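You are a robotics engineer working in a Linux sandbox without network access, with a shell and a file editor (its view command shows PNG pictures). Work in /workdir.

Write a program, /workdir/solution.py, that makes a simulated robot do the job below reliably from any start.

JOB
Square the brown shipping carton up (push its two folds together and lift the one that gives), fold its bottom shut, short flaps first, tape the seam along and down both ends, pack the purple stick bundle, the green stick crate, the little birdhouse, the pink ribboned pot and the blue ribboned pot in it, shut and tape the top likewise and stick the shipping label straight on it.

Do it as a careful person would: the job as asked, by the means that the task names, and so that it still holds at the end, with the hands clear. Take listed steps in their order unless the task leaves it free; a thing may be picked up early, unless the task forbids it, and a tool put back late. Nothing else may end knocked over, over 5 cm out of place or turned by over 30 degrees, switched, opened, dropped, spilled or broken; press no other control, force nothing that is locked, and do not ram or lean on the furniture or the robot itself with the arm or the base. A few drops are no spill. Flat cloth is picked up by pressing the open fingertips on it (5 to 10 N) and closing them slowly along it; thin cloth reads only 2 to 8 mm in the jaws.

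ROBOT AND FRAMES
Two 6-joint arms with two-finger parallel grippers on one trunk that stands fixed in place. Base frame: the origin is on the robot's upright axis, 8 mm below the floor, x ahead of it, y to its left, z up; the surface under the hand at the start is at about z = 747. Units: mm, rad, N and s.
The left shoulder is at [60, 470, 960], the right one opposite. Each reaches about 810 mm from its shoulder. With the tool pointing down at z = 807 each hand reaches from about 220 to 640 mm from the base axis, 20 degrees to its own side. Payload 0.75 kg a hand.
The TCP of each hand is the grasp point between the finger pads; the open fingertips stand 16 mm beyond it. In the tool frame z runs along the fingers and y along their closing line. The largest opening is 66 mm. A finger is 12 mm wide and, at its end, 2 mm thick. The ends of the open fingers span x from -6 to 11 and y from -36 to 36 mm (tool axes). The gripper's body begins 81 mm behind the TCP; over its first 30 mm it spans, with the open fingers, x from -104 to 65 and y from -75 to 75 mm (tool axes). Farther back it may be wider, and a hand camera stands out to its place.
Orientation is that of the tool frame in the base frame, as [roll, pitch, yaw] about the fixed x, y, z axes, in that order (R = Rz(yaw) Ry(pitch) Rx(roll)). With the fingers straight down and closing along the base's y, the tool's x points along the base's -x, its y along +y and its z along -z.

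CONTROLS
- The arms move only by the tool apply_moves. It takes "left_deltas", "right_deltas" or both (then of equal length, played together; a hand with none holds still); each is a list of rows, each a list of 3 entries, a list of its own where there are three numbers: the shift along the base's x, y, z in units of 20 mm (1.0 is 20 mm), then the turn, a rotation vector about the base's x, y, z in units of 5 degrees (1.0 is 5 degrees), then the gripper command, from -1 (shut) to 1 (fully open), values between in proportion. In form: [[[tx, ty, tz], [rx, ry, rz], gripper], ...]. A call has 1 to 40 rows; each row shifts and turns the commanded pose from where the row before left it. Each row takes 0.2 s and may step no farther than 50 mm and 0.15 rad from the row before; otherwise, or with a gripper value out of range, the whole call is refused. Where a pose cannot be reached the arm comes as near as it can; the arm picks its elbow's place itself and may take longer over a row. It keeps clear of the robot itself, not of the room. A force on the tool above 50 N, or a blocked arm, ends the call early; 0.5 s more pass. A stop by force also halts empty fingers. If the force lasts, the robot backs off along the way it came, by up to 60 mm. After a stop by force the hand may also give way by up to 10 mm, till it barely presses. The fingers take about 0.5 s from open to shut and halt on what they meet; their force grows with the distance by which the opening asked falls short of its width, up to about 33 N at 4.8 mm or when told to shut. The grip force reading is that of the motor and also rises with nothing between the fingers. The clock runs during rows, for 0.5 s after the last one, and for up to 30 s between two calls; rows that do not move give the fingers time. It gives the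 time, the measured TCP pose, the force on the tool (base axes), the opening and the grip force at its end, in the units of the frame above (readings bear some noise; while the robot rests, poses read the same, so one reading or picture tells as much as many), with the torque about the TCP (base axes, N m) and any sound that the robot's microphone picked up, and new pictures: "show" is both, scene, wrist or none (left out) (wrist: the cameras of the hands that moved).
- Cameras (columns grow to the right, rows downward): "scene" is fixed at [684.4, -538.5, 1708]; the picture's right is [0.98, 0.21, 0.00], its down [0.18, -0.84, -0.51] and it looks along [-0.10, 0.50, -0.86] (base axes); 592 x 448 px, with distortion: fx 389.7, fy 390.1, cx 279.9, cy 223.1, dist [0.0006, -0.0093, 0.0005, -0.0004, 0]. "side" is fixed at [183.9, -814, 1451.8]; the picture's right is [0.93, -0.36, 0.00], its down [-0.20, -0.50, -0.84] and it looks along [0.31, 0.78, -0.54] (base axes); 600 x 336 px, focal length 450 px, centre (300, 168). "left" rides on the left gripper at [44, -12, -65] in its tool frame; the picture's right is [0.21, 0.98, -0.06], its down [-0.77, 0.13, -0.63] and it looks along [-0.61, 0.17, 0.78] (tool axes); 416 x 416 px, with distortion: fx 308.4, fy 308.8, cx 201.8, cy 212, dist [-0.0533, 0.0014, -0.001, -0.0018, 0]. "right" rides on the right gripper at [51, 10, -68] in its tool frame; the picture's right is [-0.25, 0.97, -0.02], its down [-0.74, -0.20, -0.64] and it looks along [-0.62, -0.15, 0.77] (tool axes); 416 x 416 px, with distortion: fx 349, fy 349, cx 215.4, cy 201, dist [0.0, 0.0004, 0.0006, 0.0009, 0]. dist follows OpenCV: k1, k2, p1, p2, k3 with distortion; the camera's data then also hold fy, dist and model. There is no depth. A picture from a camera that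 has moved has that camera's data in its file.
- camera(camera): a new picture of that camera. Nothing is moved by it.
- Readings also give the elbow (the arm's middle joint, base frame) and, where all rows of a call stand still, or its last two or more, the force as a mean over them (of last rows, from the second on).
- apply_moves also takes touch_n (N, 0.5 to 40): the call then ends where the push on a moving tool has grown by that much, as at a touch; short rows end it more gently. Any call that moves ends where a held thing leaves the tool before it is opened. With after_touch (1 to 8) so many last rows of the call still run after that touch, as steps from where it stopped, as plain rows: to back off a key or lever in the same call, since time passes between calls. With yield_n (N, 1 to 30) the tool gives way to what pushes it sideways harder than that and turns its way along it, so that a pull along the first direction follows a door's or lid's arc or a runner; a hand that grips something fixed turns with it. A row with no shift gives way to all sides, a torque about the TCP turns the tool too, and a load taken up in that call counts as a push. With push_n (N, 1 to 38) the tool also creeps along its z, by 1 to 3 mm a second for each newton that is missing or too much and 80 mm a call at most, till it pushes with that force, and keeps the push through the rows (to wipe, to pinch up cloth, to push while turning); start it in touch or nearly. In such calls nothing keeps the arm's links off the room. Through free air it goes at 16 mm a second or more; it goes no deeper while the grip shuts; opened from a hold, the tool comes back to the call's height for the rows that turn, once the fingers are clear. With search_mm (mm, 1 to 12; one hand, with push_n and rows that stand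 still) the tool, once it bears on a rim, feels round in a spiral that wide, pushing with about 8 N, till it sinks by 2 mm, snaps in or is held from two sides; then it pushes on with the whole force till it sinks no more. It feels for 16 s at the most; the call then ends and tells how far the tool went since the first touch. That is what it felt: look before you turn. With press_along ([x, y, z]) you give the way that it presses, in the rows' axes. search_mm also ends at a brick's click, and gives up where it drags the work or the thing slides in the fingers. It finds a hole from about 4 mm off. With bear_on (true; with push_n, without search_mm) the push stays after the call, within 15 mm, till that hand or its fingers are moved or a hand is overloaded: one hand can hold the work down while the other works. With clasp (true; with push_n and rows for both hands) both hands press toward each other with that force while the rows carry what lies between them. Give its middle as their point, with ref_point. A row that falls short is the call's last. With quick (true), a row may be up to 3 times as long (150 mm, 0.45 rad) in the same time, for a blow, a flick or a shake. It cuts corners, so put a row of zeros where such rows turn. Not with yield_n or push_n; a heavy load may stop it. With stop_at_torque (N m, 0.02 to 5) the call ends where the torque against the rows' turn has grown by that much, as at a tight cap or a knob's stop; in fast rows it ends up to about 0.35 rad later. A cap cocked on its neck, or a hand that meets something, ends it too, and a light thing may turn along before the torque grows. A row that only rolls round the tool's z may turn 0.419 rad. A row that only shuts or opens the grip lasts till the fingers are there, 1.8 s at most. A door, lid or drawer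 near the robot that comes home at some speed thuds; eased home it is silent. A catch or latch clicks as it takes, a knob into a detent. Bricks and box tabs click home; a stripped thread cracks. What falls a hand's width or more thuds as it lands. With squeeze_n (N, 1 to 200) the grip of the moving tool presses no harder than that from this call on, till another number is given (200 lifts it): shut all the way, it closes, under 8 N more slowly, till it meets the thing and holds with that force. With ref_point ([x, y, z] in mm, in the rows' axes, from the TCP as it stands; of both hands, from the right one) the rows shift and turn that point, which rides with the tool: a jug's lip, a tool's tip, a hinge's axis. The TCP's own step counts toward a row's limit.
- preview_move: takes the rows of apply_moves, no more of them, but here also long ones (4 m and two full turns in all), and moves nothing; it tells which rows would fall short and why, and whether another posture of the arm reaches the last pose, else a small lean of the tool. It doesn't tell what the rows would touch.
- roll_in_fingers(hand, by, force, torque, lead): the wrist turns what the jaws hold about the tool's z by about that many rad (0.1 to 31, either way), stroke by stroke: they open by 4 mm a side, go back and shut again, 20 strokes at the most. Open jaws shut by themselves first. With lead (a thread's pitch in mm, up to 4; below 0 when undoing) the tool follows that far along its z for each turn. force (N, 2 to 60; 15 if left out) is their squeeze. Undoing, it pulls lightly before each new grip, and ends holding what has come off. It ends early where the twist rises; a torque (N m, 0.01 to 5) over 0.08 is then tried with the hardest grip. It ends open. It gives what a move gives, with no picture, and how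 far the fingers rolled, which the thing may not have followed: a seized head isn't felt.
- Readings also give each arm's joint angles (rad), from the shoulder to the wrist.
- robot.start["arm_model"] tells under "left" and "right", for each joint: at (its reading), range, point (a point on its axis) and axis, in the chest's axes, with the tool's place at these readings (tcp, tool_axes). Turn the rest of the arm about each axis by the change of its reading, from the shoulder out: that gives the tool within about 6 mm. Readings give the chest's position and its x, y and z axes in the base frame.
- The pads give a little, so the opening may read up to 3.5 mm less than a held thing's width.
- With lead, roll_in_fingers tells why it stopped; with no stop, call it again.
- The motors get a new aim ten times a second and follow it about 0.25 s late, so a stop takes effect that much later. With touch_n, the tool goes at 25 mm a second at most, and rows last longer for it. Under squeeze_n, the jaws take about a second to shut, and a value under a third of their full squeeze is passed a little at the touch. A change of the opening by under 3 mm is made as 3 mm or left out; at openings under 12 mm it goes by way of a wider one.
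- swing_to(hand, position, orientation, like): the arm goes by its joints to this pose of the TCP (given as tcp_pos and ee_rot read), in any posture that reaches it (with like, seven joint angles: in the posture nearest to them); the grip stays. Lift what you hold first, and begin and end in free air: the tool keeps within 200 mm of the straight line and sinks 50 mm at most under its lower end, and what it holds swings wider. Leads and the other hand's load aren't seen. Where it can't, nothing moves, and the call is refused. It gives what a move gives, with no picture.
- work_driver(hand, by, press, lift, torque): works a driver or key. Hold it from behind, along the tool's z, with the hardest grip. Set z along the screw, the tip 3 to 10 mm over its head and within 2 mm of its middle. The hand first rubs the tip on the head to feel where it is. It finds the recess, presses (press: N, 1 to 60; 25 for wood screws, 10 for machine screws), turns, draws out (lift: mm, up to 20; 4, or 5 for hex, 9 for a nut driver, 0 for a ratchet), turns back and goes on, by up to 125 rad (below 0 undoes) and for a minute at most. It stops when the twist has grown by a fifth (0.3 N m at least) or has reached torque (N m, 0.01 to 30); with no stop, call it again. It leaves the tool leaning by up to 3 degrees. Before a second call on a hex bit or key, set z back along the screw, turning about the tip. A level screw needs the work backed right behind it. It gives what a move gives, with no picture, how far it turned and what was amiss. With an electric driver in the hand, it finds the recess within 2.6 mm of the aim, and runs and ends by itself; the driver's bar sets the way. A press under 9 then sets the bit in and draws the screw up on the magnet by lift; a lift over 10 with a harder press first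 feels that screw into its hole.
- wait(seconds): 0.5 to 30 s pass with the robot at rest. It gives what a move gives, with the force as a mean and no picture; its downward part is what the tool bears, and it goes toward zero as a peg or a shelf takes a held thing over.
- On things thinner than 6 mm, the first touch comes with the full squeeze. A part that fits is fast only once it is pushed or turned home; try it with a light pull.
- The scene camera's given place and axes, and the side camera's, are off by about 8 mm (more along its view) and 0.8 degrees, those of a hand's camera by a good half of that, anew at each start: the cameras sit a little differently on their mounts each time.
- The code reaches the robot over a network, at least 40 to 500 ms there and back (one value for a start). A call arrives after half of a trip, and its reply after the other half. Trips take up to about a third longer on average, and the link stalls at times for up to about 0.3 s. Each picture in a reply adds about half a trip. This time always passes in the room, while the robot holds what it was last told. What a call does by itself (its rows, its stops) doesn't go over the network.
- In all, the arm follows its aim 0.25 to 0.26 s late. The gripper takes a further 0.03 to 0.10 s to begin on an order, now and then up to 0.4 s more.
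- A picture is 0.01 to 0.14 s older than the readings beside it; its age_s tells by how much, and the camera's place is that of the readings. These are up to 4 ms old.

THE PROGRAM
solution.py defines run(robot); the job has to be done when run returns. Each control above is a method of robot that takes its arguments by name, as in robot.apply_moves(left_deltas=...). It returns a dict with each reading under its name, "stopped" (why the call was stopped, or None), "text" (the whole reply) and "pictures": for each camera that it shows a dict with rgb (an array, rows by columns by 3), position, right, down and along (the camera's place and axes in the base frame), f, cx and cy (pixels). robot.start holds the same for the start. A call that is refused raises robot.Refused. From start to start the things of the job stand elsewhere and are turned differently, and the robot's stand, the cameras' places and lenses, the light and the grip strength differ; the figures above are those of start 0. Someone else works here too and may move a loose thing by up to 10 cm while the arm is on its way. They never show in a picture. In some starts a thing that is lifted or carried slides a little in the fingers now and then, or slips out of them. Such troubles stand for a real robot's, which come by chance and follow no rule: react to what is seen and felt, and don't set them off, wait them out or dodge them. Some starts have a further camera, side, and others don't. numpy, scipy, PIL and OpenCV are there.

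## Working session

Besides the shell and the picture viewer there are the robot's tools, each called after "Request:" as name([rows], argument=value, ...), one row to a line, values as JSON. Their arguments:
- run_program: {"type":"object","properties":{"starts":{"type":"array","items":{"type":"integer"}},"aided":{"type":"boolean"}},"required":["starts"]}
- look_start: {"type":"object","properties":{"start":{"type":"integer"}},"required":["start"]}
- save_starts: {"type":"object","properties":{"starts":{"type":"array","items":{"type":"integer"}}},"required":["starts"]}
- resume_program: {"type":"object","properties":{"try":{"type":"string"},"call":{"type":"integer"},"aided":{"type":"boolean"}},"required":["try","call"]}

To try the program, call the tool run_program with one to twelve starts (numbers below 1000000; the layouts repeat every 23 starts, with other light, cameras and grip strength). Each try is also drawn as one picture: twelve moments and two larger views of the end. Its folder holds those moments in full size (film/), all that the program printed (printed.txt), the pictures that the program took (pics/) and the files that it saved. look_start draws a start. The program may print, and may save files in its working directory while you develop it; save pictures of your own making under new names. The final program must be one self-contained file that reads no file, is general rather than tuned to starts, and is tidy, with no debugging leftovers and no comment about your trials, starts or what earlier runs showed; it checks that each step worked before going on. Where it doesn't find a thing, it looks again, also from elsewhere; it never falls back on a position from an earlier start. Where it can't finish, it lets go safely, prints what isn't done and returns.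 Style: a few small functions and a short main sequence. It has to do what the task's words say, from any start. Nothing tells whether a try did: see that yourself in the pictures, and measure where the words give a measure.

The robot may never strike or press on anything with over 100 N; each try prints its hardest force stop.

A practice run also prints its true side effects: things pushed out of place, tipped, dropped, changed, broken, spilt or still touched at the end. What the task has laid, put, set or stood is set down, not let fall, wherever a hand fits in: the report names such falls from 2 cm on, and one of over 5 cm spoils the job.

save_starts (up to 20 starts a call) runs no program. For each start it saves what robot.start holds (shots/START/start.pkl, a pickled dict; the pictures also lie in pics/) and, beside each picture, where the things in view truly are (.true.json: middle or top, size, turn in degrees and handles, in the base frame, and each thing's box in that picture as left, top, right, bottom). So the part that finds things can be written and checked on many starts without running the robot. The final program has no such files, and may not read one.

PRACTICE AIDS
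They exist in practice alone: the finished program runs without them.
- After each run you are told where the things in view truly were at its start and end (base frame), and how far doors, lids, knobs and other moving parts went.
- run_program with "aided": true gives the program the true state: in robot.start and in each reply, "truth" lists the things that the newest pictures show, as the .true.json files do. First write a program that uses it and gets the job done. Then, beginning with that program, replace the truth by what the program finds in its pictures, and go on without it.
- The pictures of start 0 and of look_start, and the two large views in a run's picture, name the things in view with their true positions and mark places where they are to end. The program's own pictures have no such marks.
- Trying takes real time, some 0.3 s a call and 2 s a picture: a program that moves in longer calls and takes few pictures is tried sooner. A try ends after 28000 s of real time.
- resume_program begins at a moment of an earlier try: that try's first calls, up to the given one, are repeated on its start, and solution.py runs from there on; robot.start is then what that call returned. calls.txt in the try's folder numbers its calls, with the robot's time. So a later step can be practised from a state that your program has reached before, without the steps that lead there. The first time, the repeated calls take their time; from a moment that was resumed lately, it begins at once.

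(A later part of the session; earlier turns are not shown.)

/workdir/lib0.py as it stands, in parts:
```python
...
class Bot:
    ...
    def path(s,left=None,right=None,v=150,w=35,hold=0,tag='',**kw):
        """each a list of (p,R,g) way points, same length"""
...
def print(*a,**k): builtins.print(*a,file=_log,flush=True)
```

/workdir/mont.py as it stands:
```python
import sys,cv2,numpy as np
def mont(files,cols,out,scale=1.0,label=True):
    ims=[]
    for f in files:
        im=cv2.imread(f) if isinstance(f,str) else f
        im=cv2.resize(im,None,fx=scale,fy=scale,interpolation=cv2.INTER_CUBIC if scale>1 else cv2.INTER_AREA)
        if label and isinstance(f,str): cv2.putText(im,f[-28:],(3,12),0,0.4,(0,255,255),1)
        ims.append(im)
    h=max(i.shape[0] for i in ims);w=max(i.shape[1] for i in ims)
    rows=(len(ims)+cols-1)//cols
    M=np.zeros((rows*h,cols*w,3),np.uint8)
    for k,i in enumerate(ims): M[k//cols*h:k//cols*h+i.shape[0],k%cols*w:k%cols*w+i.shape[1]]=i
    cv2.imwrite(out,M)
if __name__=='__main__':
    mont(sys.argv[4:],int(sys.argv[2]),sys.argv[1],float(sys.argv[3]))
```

View /workdir/tmp/m.png

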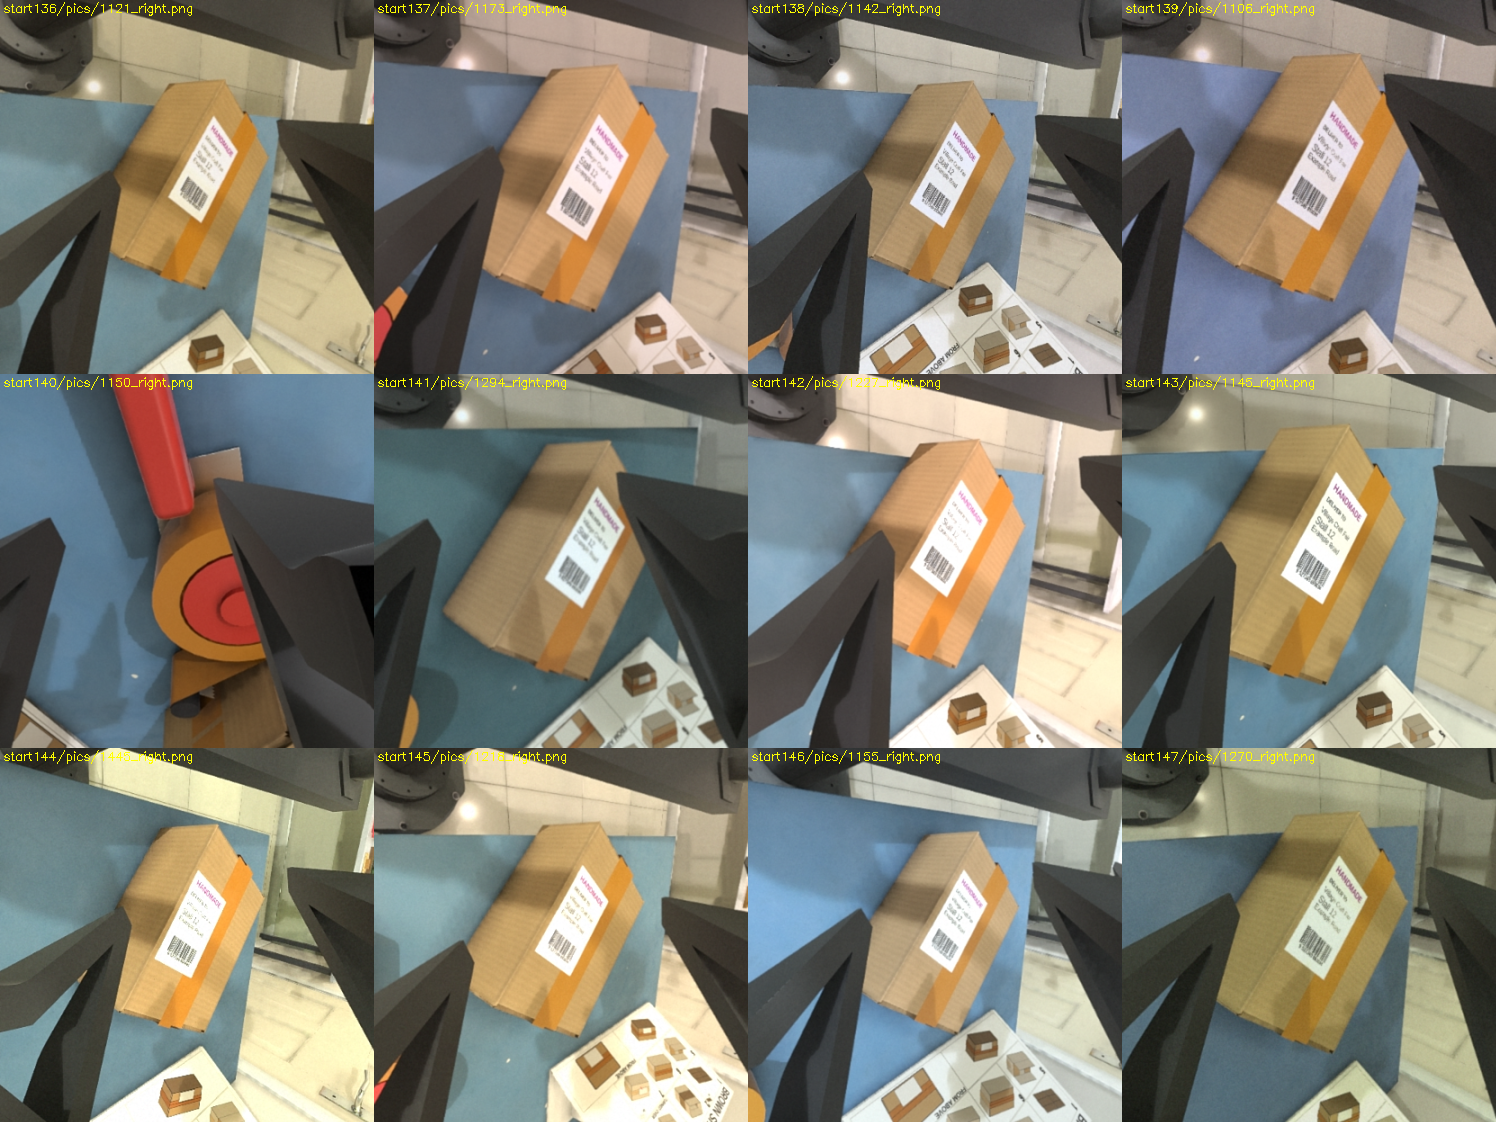

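```bash
cd /workdir; s=136; F=$(ls runs/169_start$s/pics/*.png | xargs -n1 basename | sort -n | sed "s#^#runs/169_start$s/pics/#"); echo $F | wc -w; python3 mont.py tmp/m.png 10 0.38 $F; grep -n "^def " final.py | wc -l; sed -n '/^def run/,$p' final.py
```

```text
150
154
def run_tape(rig):
    """Tapes up one end, along the seam that the left hand holds shut, and down the other end."""
    steady(rig, (0, 62, LID), 90)
    take_gun(rig)
    sight_gun(rig)
    up, down = along_wall(rig, UP_FIRST_END), along_wall(rig, DOWN_LAST_END)
    push = lay_tape(rig, up[:-2])
    lead_gun(rig, up[-1], press_tape(rig, up[-2:-1], push) or push)
    for rows in (ONTO_LID, TO_MIDDLE):
        lay_tape(rig, rolling(rig, rows))
    steady(rig, (62, 45, LID), 0)
    lay_tape(rig, rolling(rig, TO_LAST_END))
    press_tape(rig, down[-1:], lay_tape(rig, down[:-1]))
    tear_off(rig)


def tape_seam(rig, space):
    """Tapes the seam, puts the gun back clear of a space and makes sure that the tape is all there."""
    left, right = rig.arms
    persist(rig, run_tape, [right])
    rig.go(left, left.goal, left.goal + Z * 60)
    park(rig, left)
    put_back(rig, right, rig.gun_home, space)
    views = see_shut(rig, rig.arms)
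    expect(tape_tints(views, rig.carton).min() > 0.05, "the tape does not cover the seam and both ends")


# ---------------------------------------------------------------- packing

Berth = namedtuple("Berth", "arm tilt pose room points")
FLOOR = -RIM + CARD / 2


def berths(rig, box, name, gone):
    """Where in the carton a good could be set down, by which arm and with which tilt of the hand."""
    block, found = THINGS[name].blocks[0], []
    spots = grid(np.linspace(-48, 48, 9), np.linspace(-84, 84, 15), (FLOOR,))
    lining = box.but(pose=Pose()).lining()
    for arm, tilt in product(rig.arms, TILTS):
        leeway = access(rig, arm, name, rig.things[name], tilt, rig.blocks(arm, (name, "other arm", *gone))) + 7
        grip = holding(name, tilt)
        shape = np.vstack([block.outline(-0.5), grip(hand_points(2 * block.half[1] + 12))])
        lowest = shape[np.argsort(shape[:, 2])[:70]]
        for R in [turn(Z, yaw) for yaw in range(0, 360, 15)] if leeway > 2 else ():
            wrists = box.pose(spots + R @ grip(-Z * HAND)) + Z * 100 - arm.mount
            room = np.minimum((REACH - np.linalg.norm(wrists, axis=1)) * 0.7, leeway)
            room = np.minimum(room, clearance(spots[:, None] + shape @ R.T, lining))
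            found += [Berth(arm, tilt, Pose(spots[k], R), room[k], spots[k] + lowest @ R.T)
                      for k in np.flatnonzero(room > 2)]
    return found


def lowering(box, name, berth):
    """The way of a hand down into the carton with a good."""
    down = box.pose @ berth.pose @ holding(name, berth.tilt)
    return [down + Z * 185 + 40 * unit((berth.arm.mount - down.p) * (X + Y)), down + Z * 100, down]


def arranged(box, options, placed_last, gap, chance):
    """A berth for each good in turn such that all keep this gap, or None."""
    left = {}
    for name, spots in options.items():
        room = clearance(np.array([spot.points for spot in spots]), placed_last) if placed_last else [gap] * len(spots)
        left[name] = [spot for spot, space in zip(spots, room) if min(space, spot.room) >= gap]
        if not left[name]:
            return None
    if not left:
        return {}
    name = next(iter(left))
    spots = left.pop(name)
    for k in chance.permutation(len(spots))[:3 + len(left)]:
        rest = arranged(box, left, solids(name, spots[k].pose), gap, chance)
        if rest is not None and spots[k].arm.trace(lowering(box, name, spots[k]))[0] > 0:
            return {name: spots[k], **rest}
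    return None


def stowage(rig, names):
    """Opens the carton wide and finds the roomiest berths for these goods, beside those that are packed; or None."""
    for sides in (SHORT, LONG):
        spread_flaps(rig, sides)
    for name in names:
        see(rig, name)
    box = rig.carton
    options = {name: berths(rig, box, name, names[:k]) for k, name in enumerate(names)}
    packed = [block for item in rig.packed.items() for block in solids(*item)]
    chance = np.random.default_rng(0)
    for gap in np.geomspace(11, 1.5, 400) if all(options.values()) else ():
        plan = arranged(box, options, packed, gap, chance)
        if plan is not None:
            return plan
    return None


def stow(rig, name, berth):
    arm = berth.arm
    pick_up(rig, arm, name, holds(name, berth.tilt))
    hoist(rig, arm)
    above, mouth, down = lowering(rig.carton, name, berth)
    rig.travel({arm: [above, mouth, down]})
    clear = arm.aim
    rig.go(arm, mouth)
    rig.settle(arm)
    rig.go(arm, down + Z * 15, speed=80)
    rig.packed[name] = rig.carton.pose.inv @ lower(rig, arm, down, 12)
    rig.go(arm, mouth, clear, speed=80)


def bring_in_reach(rig, names):
    """Moves the goods that are hard to fetch to better places, with the flaps stood up meanwhile."""
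    for name in names:
        if not handy(rig, name, rig.things[name]):
            for sides in (SHORT, LONG):
                gather_flaps(rig, sides)
            put_aside(rig, name, rig.carton.bulk()[0].filling())


def pack(rig):
    names = unpacked(rig)
    plan = stowage(rig, names)
    if plan is None:
        bring_in_reach(rig, names)
        plan = stowage(rig, names)
    expect(plan is not None, "the goods find no room in the carton")
    for name, berth in plan.items():
        park(rig, rig.other(berth.arm))
        stow(rig, name, berth)
        see_carton(rig, rig.carton, rig.arms)


# ---------------------------------------------------------------- the label

PEELING = [(-5, 0, 8), (-20, 0, 20), (-45, 0, 40), (-70, 0, 120)]
LAYING = [(14, 0, 90), (14, 0, 55), (7, 0, 35), (3, 0, 20), (1, 0, 7)]
LEAVING = [(-28, 0, 12), (-28, 0, 60)]


def label_spot(rig):
    return rig.carton.pose @ level(-44, 0, LID, 90)


def label_hold(pitch, skew):
    """A hand that pinches the label's free end, about its middle; x leads to the other end."""
    return placed(TIP, vec(-39, 0, (pitch - 20) / 8), turn(Y, pitch) @ turn(Z, skew) @ axes(X, x=Y))


def dab(rig, spot, along, slants):
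    """Presses the left fingertips on the label; returns the way off it."""
    way = rig.choose(rig.left, (pressing(spot(X * along), 40, 8, spot.yaw, *style) for style in product(slants, ROLLS)),
                     ("carton", "other arm"))
    rig.travel({rig.left: way})
    rig.go(rig.left, way[0], speed=50)
    return way[1]


def laying(spot, hold):
    """The ways to a spot and off it of a hand with this hold on the label; it comes in flat."""
    flat = label_hold(20, np.degrees(np.arcsin(hold.R[1, 2])))
    return [[spot @ (flat + shift) for shift in shifts] for shifts in (LAYING, LEAVING)]


def peel_label(rig):
    right = rig.right
    grips = [label_hold(*style) for style in product((20, 27, 33, 38), (-12, -25))]
    pick_up(rig, right, "label", grips, PEELING)
    feeder = remember(rig, "label", rig.things["label"])
    right.cargo = right.hold.inv(grid((-39, 56), (-38, 38), (-40, 10)))
    rig.go(right, [right.goal + feeder.R @ shift for shift in PEELING], speed=40)


def lay_label(rig):
    """Lays the label along the front flap with the right hand and presses it down with the left; returns its pose."""
    left, right = rig.arms
    park(rig, left)
    peel_label(rig)
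    spot = label_spot(rig)
    lay, leave = laying(spot, right.hold)
    rig.travel({right: [lay, leave]})
    rig.go(right, lay, speed=40)
    right.unload()
    rig.go(left, dab(rig, spot, 38, (30, 15)))
    lift = dab(rig, spot, 3, (30, 15))
    rig.go(right, Step(right.goal + Z * 3, 9), None, None, leave, speed=30)
    park(rig, right)
    rig.go(left, lift)
    return spot


def label_on_lid(rig):
    """The pose in which the label is seen on the front flap, or None."""
    flap = label_spot(rig)
    label, fit = locate(view_carton(rig, rig.carton, rig.arms), "label", flap, Block(flap, (240, 120, 50)))
    park(rig, *rig.arms)
    return label if fit > 0.6 else None


def stick_label(rig):
    """Sticks the label on, unless it is there, presses its free end down and makes sure that it lies straight."""
    rig.go(rig.left, dab(rig, label_on_lid(rig) or lay_label(rig), -38, (45, 55, 30)))
    label = label_on_lid(rig)
    expect(label, "the label is not on the carton")
    expect(abs((label_spot(rig).inv @ label).yaw) < 10, "the label is not straight")


# ---------------------------------------------------------------- making room

SQUARING_SPOTS = grid((430, 450, 465), range(-40, 121, 20), (-12, -6, 0))


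def swept(rig, ways, blocks=()):
    """The points low over the table that hands on these ways and these blocks take up."""
    points = np.vstack([step.to(hand_points(30)) for step in steps_of(ways) if step.to] + [block.filling() for block in blocks])
    return points[points[:, 2] < rig.table.pose.p[2] + 80]


def passage(box, end):
    return [box.but(pose=pose).bulk()[0] for pose in carried(box, end)]


def squaring_space(rig, flat):
    return swept(rig, squaring(flat), solids("flat carton", flat) + passage(opened(flat), rig.places.upturned))


def turning_space(rig):
    upturned, (lying, toppled) = Carton(toppling_place(rig), upper=SHUT), lying_down(rig)
    return swept(rig, toppling(upturned, toppled, 32), passage(upturned, toppled) + passage(lying, rig.places.upright))


def roomy(rig, arm, name, pose, hold, least=-2):
    """Tells whether the bare hand has room to take or leave a thing at a pose."""
    bare = copy(arm)
    bare.unload()
    return rig.leeway(bare, reaching(name, pose, hold), rig.blocks(arm, (name, "other arm"))) > least


def grips_on(rig, name, least):
    return [(arm, hold) for skew, tilt, arm in product(SKEWS, (*TILTS, 62, -62, 70, -70), rig.arms)
            for hold in holds(name, tilt, skew) if roomy(rig, arm, name, rig.things[name], hold, least)]


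def handy(rig, name, pose, doubt=0):
    """Tells whether a thing could be fetched from a pose in its turn; for a good, with the open carton at its place."""
    if name not in GOODS:
        return all(roomy(rig, rig.right, name, pose, GUN_GRIP @ Pose(R=turn(Z, skew))) for skew in (-doubt - 4, 0, doubt + 4))
    before = list(GOODS)[:list(GOODS).index(name) + 1]
    blocks = rig.blocks(rig.left, ("flat carton", "other arm", *before))
    blocks += Carton(rig.places.upright, 0, [SPREAD - 12] * 4, SHUT).bulk()
    return any(access(rig, arm, name, pose, tilt, blocks) > doubt * 0.8 - 3 for tilt, arm in product(TILTS[:5], rig.arms))


def in_the_way(rig, space):
    return [name for name in (*unpacked(rig), "tape gun") if clearance(space, rig.room[name]) < 12]


def free_spots(rig, name, near, space):
    """Poses for a thing on the table, the nearest first, clear of a space and of all other things; then tighter ones."""
    others = rig.blocks(rig.left, (name, "table", "other arm"))
    shifts = 70 * np.sinh(np.linspace(-2.45, 2.45, 41))
    moves = sorted(grid(shifts, shifts, shifts[8:33:2]), key=np.linalg.norm)
    for (gap, doubt), (*shift, arc) in product([(20, 6), (13, 1), (3, 0)], moves):
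        pose = level(*near.p + (*shift, 0), near.yaw + 0.6 * arc)
        blocks = solids(name, pose)
        if (rig.table.distance(blocks[0].outline(0)).max() < -10
                and clearance(np.vstack([block.filling() for block in blocks]), others) > (22 if name in GOODS else 8)
                and clearance(space, blocks) > gap and handy(rig, name, pose, doubt)):
            yield pose


def put_back(rig, arm, near, space):
    """Sets down what a hand holds at the nearest free spot to a pose."""
    for spot in free_spots(rig, arm.held, near, space):
        if roomy(rig, arm, arm.held, spot, arm.hold):
            return set_down(rig, arm, spot)
    raise Trouble(f"the {arm.held} finds no room on the table")


def put_aside(rig, name, space):
    """Moves a thing to the nearest free spot; tells whether a hand could do that."""
    grips = grips_on(rig, name, -2) or grips_on(rig, name, -8)
    for spot in free_spots(rig, name, rig.things[name], space) if grips else ():
        for arm in rig.arms:
            fitting = [hold for hand, hold in grips if hand is arm and roomy(rig, arm, name, spot, hold)]
            if fitting:
                pick_up(rig, arm, name, fitting)
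                hoist(rig, arm)
                set_down(rig, arm, spot)
                park(rig, arm)
                return True
    return False


def make_room(rig):
    """Moves aside what is in the way or hard to fetch, having chosen where the carton is to be squared."""
    def bother(flat):
        moves = sum(1 if name in GOODS else 2.5 for name in in_the_way(rig, squaring_space(rig, flat)))
        return 150 * moves + apart(flat, rig.things["flat carton"])

    flat = rig.flat_place = min((level(x, y, rig.table.pose.p[2], yaw) for x, y, yaw in SQUARING_SPOTS), key=bother)
    gun_path = Block(rig.places.upright @ Pose((0, -50, 8)), (60, 480, 40))
    space = needed = np.vstack([squaring_space(rig, flat), turning_space(rig), gun_path.filling()])
    if "tape gun" in in_the_way(rig, squaring_space(rig, flat)) or not handy(rig, "tape gun", rig.things["tape gun"]):
        expect(put_aside(rig, "tape gun", squaring_space(rig, flat)), "the tape gun is in the way")
    for _ in range(9):
        awkward = [name for name in unpacked(rig) if name in in_the_way(rig, space) or not handy(rig, name, rig.things[name])]
        if not awkward:
            return
        if not any(put_aside(rig, name, space) for name in awkward):
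            space = np.vstack([space, Block(rig.things[awkward[0]], (130, 130, 60)).filling()])
    expect(all(clearance(needed, rig.room[name]) > -10 for name in unpacked(rig)), "the table is too crowded")


def drawing(rig, arm, spot, start, goal):
    """The way of a hand that bears on a spot of the carton and draws it from one pose to another."""
    def way(slant, roll):
        bear, lift = pressing(start(spot), 50, 7, 120 * arm.side, slant, roll)
        return [bear, [carried_along(bear[-1], motion) for motion in motions], carried_along(lift, motions[-1])]

    motions = [start.toward(goal, part) @ start.inv for part in (0.5, 1)]
    ways = (way(*style) for style in product((0, 15, 30), ROLLS))
    return rig.choose(arm, ways, ("flat carton", "carton", "table", "other arm"))


def slide_flat(rig, goal):
    """Draws the flat carton to a goal with the fingertips on it; where they slip, they take it by its folds."""
    def drawn(flat):
        return {arm: drawing(rig, arm, (30, 130 * arm.side - 85, 2 * CARD), flat, goal) for arm in rig.arms}

    def clasped(flat):
        rows = [(0, 12, (70, 70)), (0, 12, (-3, -7)), (4, 0, (-3, -7))]
        stops = [(flat, *row) for row in rows] + [(goal, *row) for row in rows[::-1]]
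        ways = zip(rig.arms, zip(*(beside_folds(*stop) for stop in stops)))
        return {arm: rig.choose(arm, [way], ("flat carton", "table", "other arm")) for arm, way in ways}

    for plan in (drawn, drawn, clasped, clasped):
        if apart(rig.things["flat carton"], goal) < 12:
            return
        rig.move(approach(rig, "flat carton", plan), speed=50)
        remember(rig, "flat carton", goal)
        see(rig, "flat carton", [view for arm in rig.arms for view in overlook(rig, arm, goal((0, 100 * arm.side - 85, 0)))])
    expect(apart(rig.things["flat carton"], goal) < 20, "the flat carton does not slide")


# ---------------------------------------------------------------- the job

def seal(rig):
    """Shuts and tapes the upper end of the carton; flaps that some tape holds shut are only taped anew."""
    if rig.carton.upper.min() < 75:
        fold_shut(rig)
    space = rig.carton.bulk()[0].filling()
    tape_seam(rig, space if rig.packed else np.vstack([space, turning_space(rig)]))


def tidy_up(rig):
    """Takes the hands away; if the carton has kept the gun from its own place, that is seen to first."""
    box = rig.carton
    if apart(rig.things["tape gun"], rig.gun_home) > 35:
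        if clearance(box.bulk()[0].filling(), solids("tape gun", rig.gun_home)) < 20:
            rig.bound_for = box.but(pose=box.pose + Y * 110)
            way = drawing(rig, rig.left, Z * LID, box.pose, rig.bound_for.pose)
            reach_carton(rig, {rig.left: way})
            rig.go(rig.left, way, speed=50)
            see_carton(rig, rig.bound_for, rig.arms)
        pick_up(rig, rig.right, "tape gun", holds("tape gun", 0)[1:])
        hoist(rig, rig.right)
        set_down(rig, rig.right, rig.gun_home)
    park(rig, *rig.arms)


JOB = [("finding the things", take_stock), ("making room", make_room), ("squaring the carton", square_up),
       ("standing it up", stand_up), ("shutting and taping its bottom", seal), ("turning it over", turn_over),
       ("packing it", pack), ("shutting and taping its top", seal), ("sticking the label on", stick_label),
       ("putting the gun back", tidy_up)]


def let_go(rig, arms):
    """Puts back what these hands hold and takes them clear of everything."""
    for arm in arms:
        with suppress(Trouble):
            if arm.held not in rig.things:
                arm.unload()
                rig.go(arm, Step(arm.aim, min(arm.width + 15, OPEN)), None)
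            braced(rig, arm, arm.goal @ Pose(-Z * 30) + Z * 70, speed=60)
    for arm in reversed(arms):
        with suppress(Trouble):
            if arm.held:
                set_down(rig, arm, rig.things[arm.held])
            park(rig, arm)


def persist(rig, step, arms, tries=4):
    """Does a step; after a mishap these hands get clear, find what they dropped and the carton, and try again."""
    for attempt in range(1, tries + 1):
        try:
            expect(not any(arm.held for arm in arms), "a hand could not put its load down")
            while rig.dropped:
                see_dropped(rig, rig.dropped.pop())
            if attempt > 1 and rig.carton:
                see_carton(rig, rig.carton, arms, (rig.carton.shear != 0, 1, 1, 1, 1), [rig.bound_for])
            return step(rig)
        except Trouble:
            let_go(rig, arms)
            if attempt == tries:
                raise


def run(robot):
    rig = Rig(robot)
    for k, (_, step) in enumerate(JOB):
        try:
            persist(rig, step, rig.arms)
        except Trouble as trouble:
            print(f"Stopped, as {trouble}. Not done: {', '.join(what for what, _ in JOB[k:])}.")
            return
    print("The carton is packed, taped and labelled.")
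```

View /workdir/tmp/m.png

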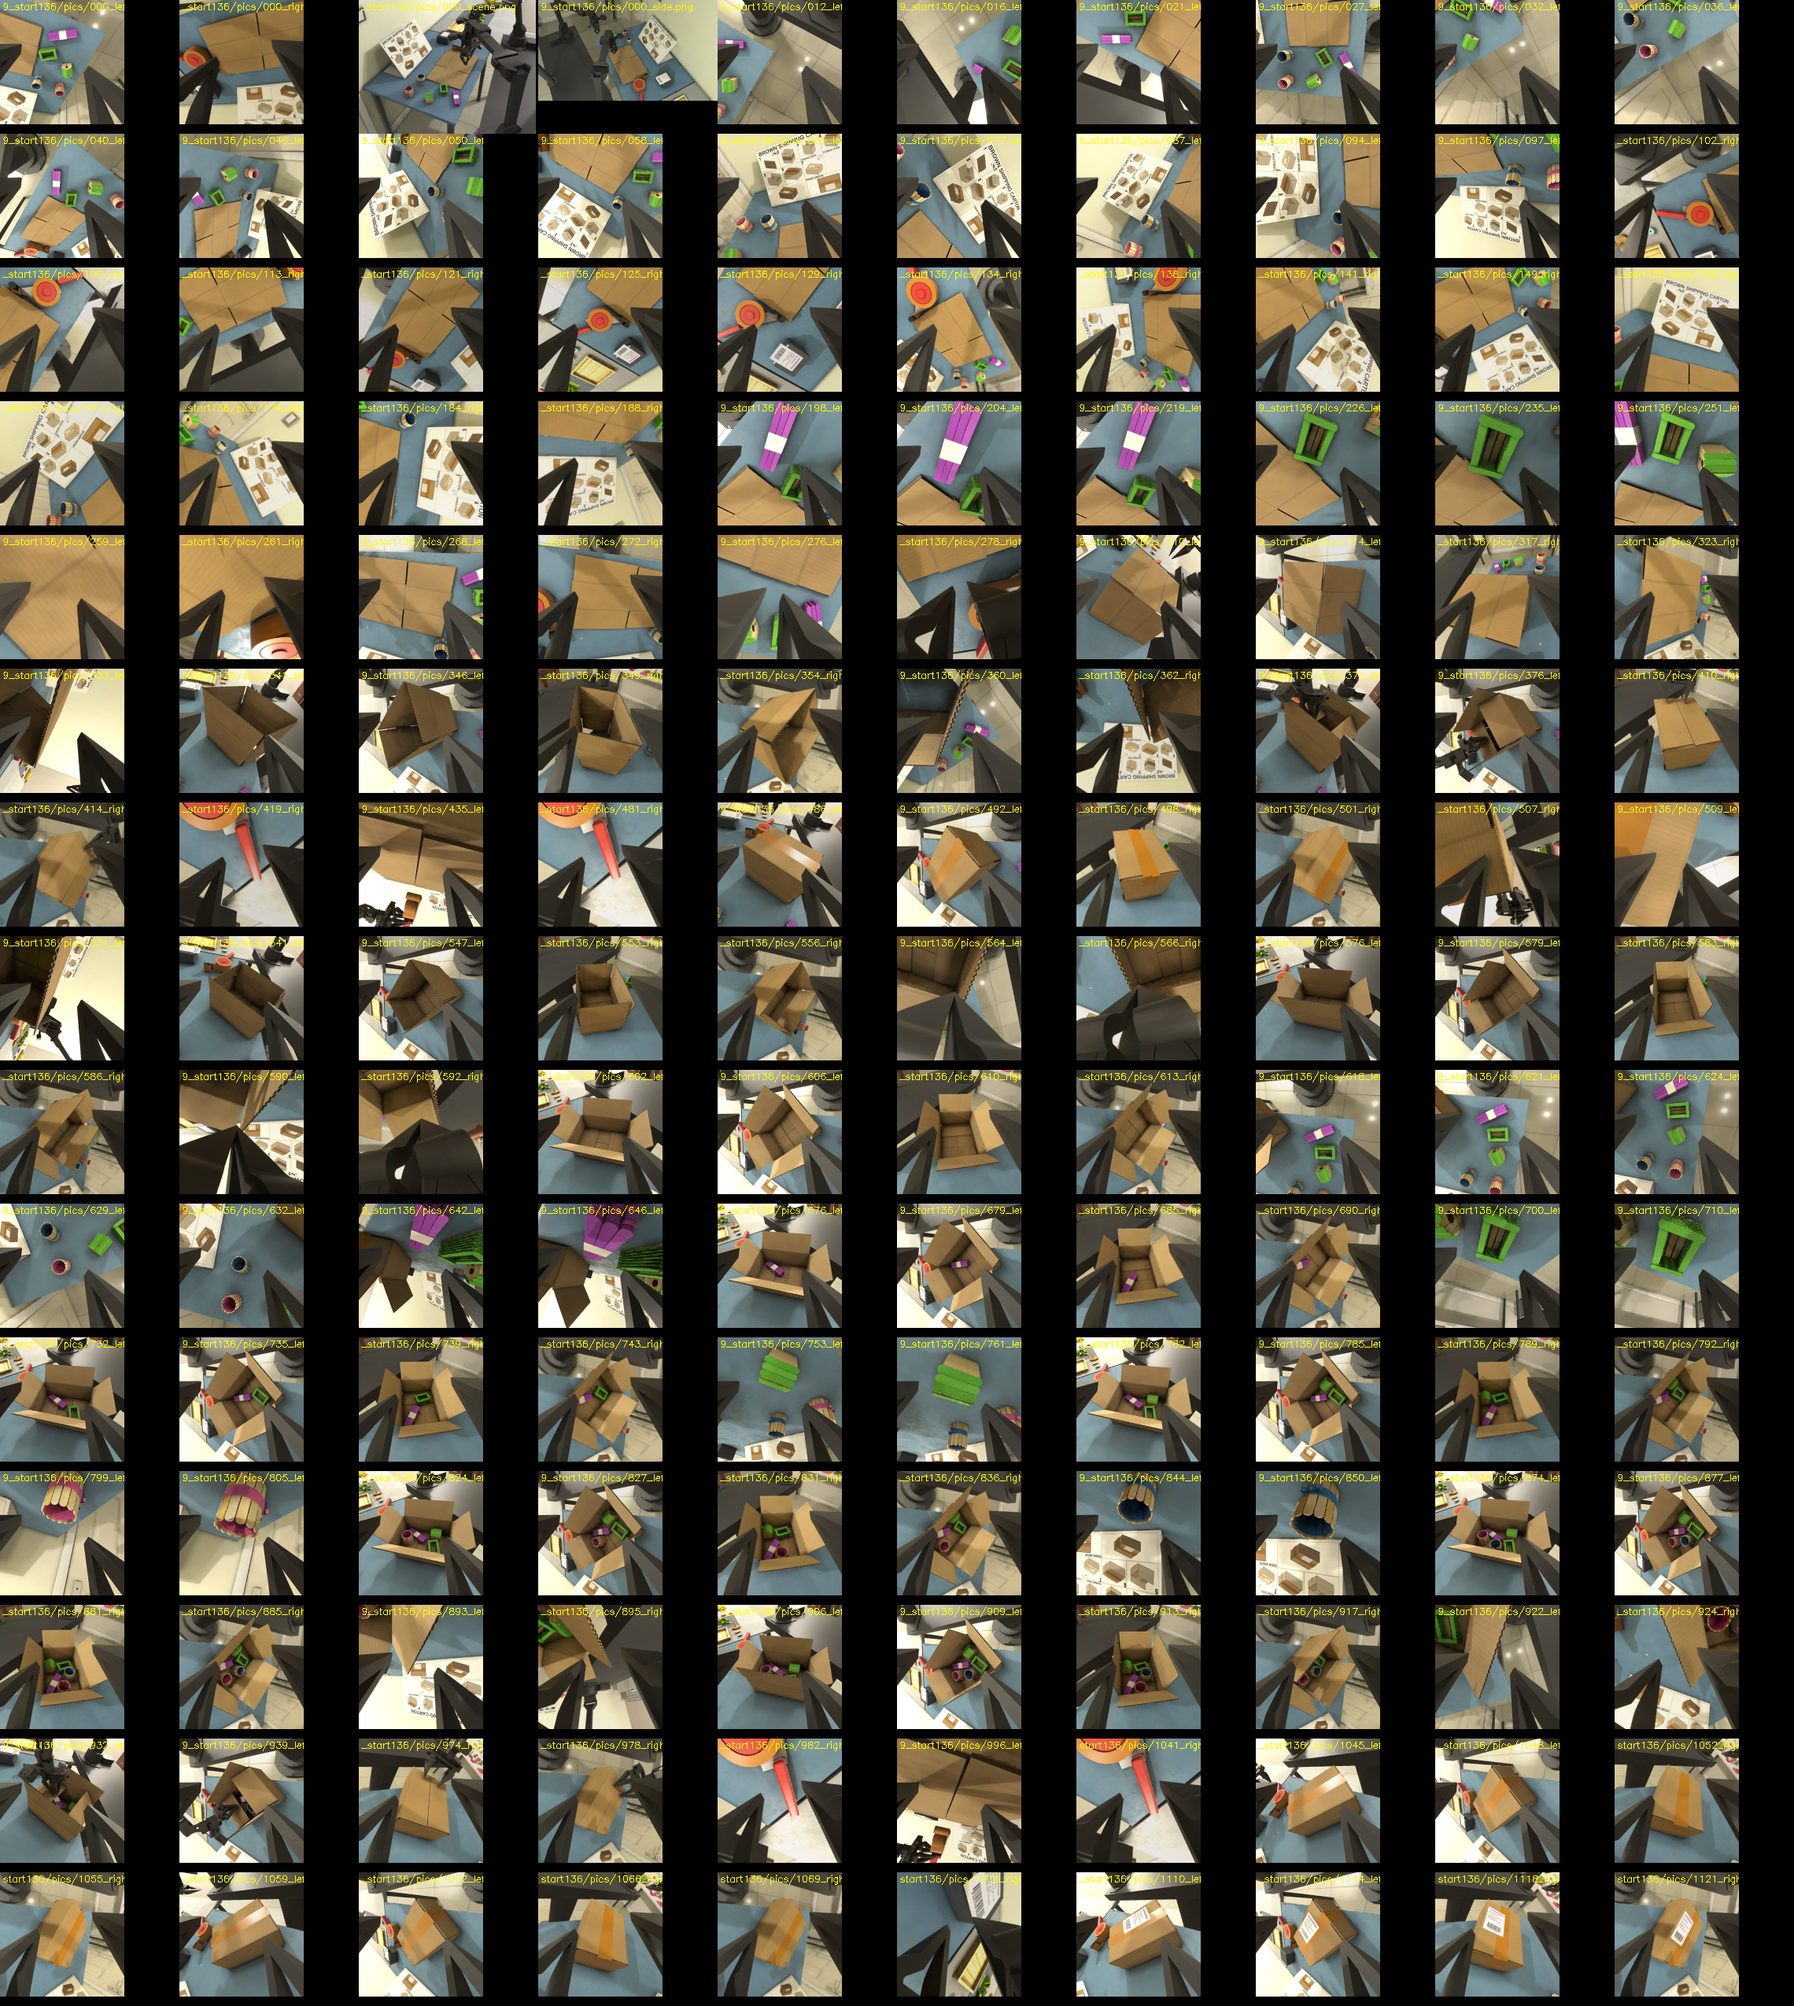

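```bash
cd /workdir; cat > ends.py <<'E'
import sys,glob,os,cv2,numpy as np,json
from mont import mont
run=sys.argv[1]; out=[]
def crop(f,s):
    im=cv2.imread(f)[40:380,40:380].copy(); cv2.putText(im,f"{s} {os.path.basename(f)}",(3,14),0,0.5,(0,0,255),1); return im
for d in sorted(glob.glob(f'runs/{run}_start*')):
    fs=sorted(glob.glob(d+'/pics/*.png'),key=lambda f:int(os.path.basename(f).split('_')[0]))
    side=['l' if 'left' in f else 'r' for f in fs]
    k=''.join(side).rfind('llrr')
    out+=[crop(fs[k+1],d[-3:]),crop(fs[k+2],d[-3:])]
mont(out,6,'tmp/m.png',0.9)
E
python3 ends.py 169
```

```text
(no output)
```

View /workdir/tmp/m.png

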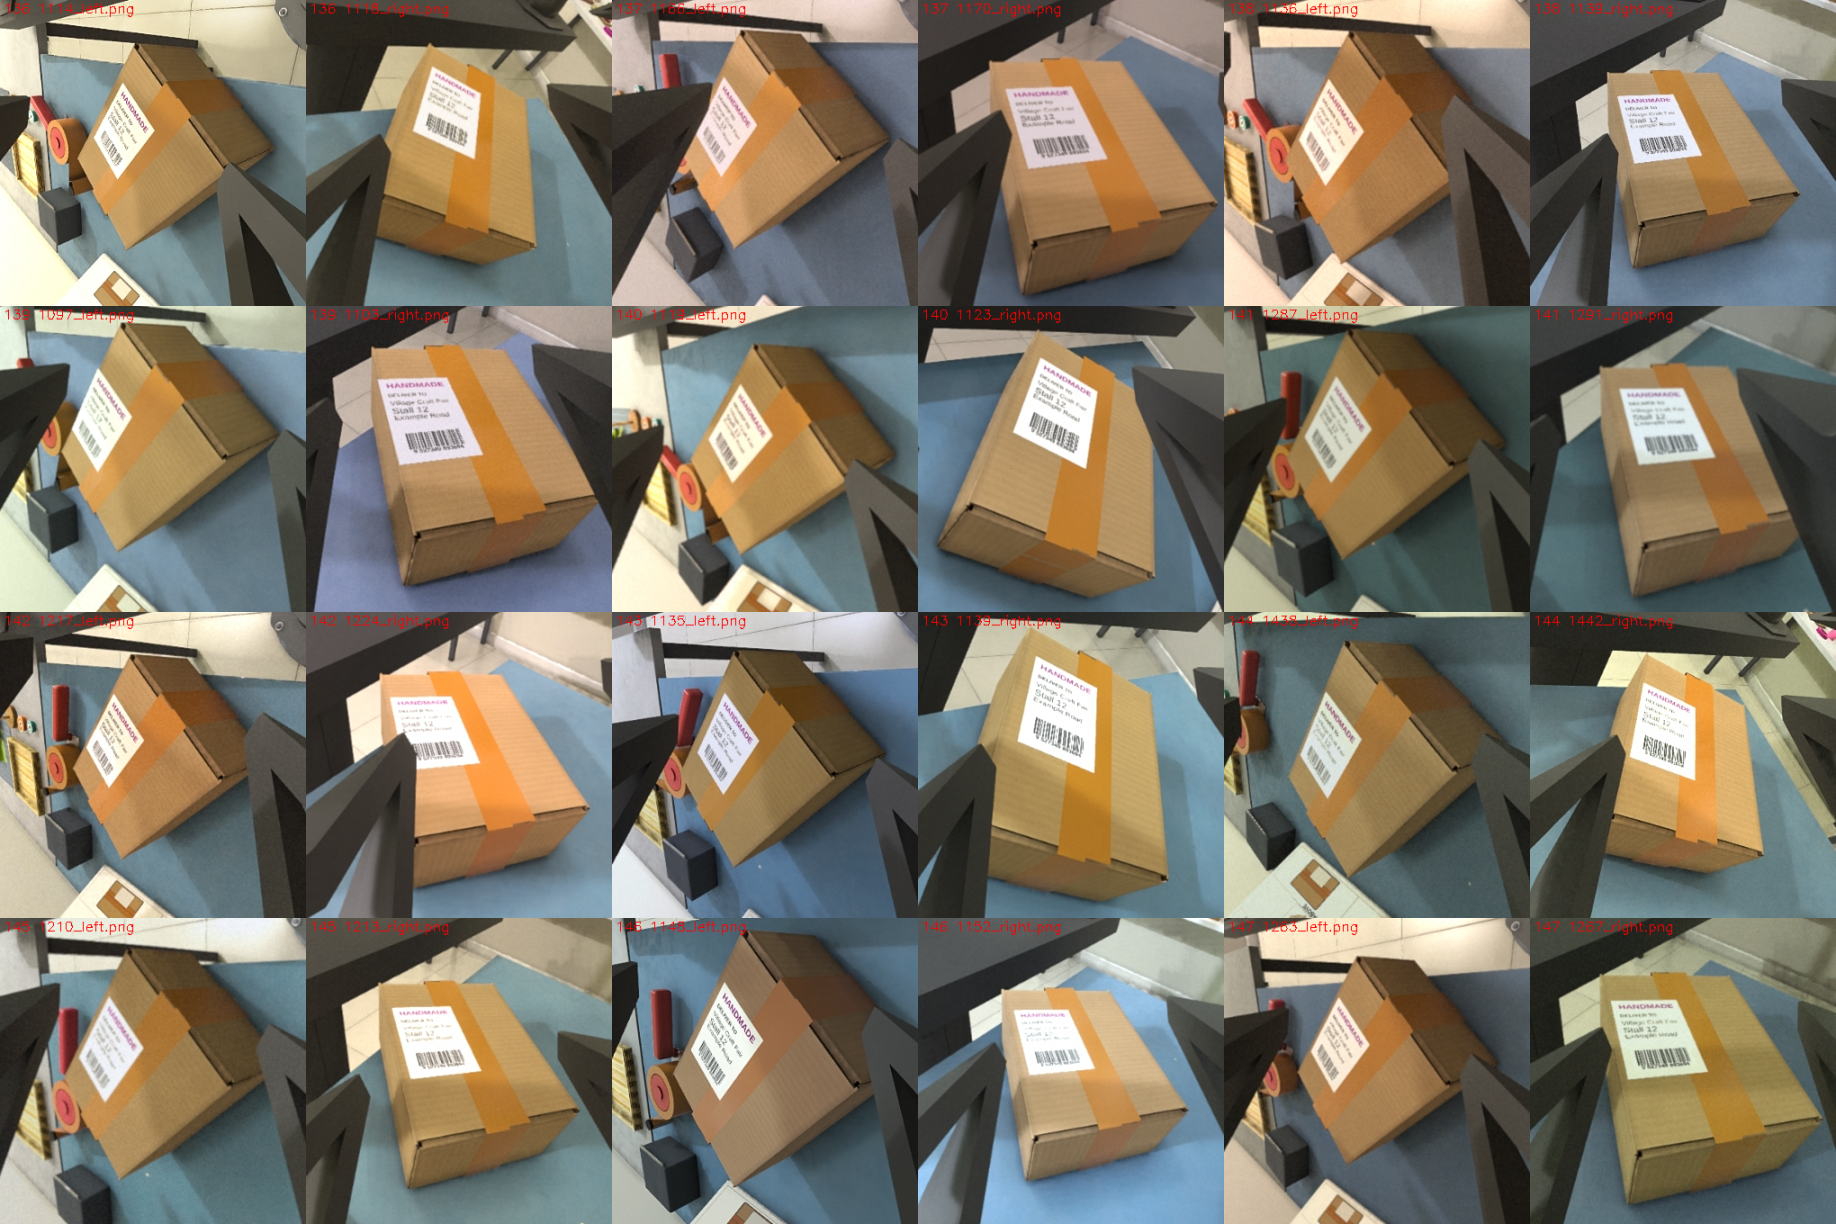

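```bash
cd /workdir; cat > seams.py <<'E'
import sys,glob,os,cv2,re
from mont import mont
run=sys.argv[1]; out=[]
num=lambda f:int(os.path.basename(f).split('_')[0])
def crop(f,s):
    im=cv2.imread(f)[40:380,40:380].copy(); cv2.putText(im,f"{s} {os.path.basename(f)}",(3,14),0,0.5,(0,0,255),1); return im
extra=[]
for d in sorted(glob.glob(f'runs/{run}_start*')):
    fs=sorted(glob.glob(d+'/pics/*.png'),key=num)
    side=''.join('l' if 'left' in f else 'r' for f in fs)
    ks=[]
    for k in range(len(fs)-6):
        m=re.match('lr+llrr',side[k:])
        if m and num(fs[k+1])-num(fs[k])>=38:
            im=cv2.imread(fs[k+m.end()-5]).astype(int)
            if ((im[...,2]>1.9*im[...,1])&(im[...,2]>90)).mean()>0.01: ks.append(k+m.end()-4)
    print(d,[num(fs[k]) for k in ks],len(fs))
    early=[k for k in ks if num(fs[k])<num(fs[-1])-350]
    if early:
        k=early[-1]; out+=[crop(fs[k+1],d[-3:]),crop(fs[k+2],d[-3:])]
    if d[-3:] in sys.argv[2:]: k=ks[-1]; extra+=[crop(fs[k+1],d[-3:]),crop(fs[k+2],d[-3:])]
mont(out+extra,6,'tmp/m.png',0.8)
E
python3 seams.py 169 140
```

```text
runs/169_start136 [486, 1045] 150
runs/169_start137 [514, 1090] 149
runs/169_start138 [488, 1054] 154
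runs/169_start139 [439, 1013] 146
runs/169_start140 [454, 1023] 159
runs/169_start141 [523, 1208] 163
runs/169_start142 [514, 1129] 154
runs/169_start143 [502, 1060] 150
runs/169_start144 [658, 1344] 180
runs/169_start145 [451, 1117] 160
runs/169_start146 [505, 1072] 155
runs/169_start147 [572, 1170] 156
```

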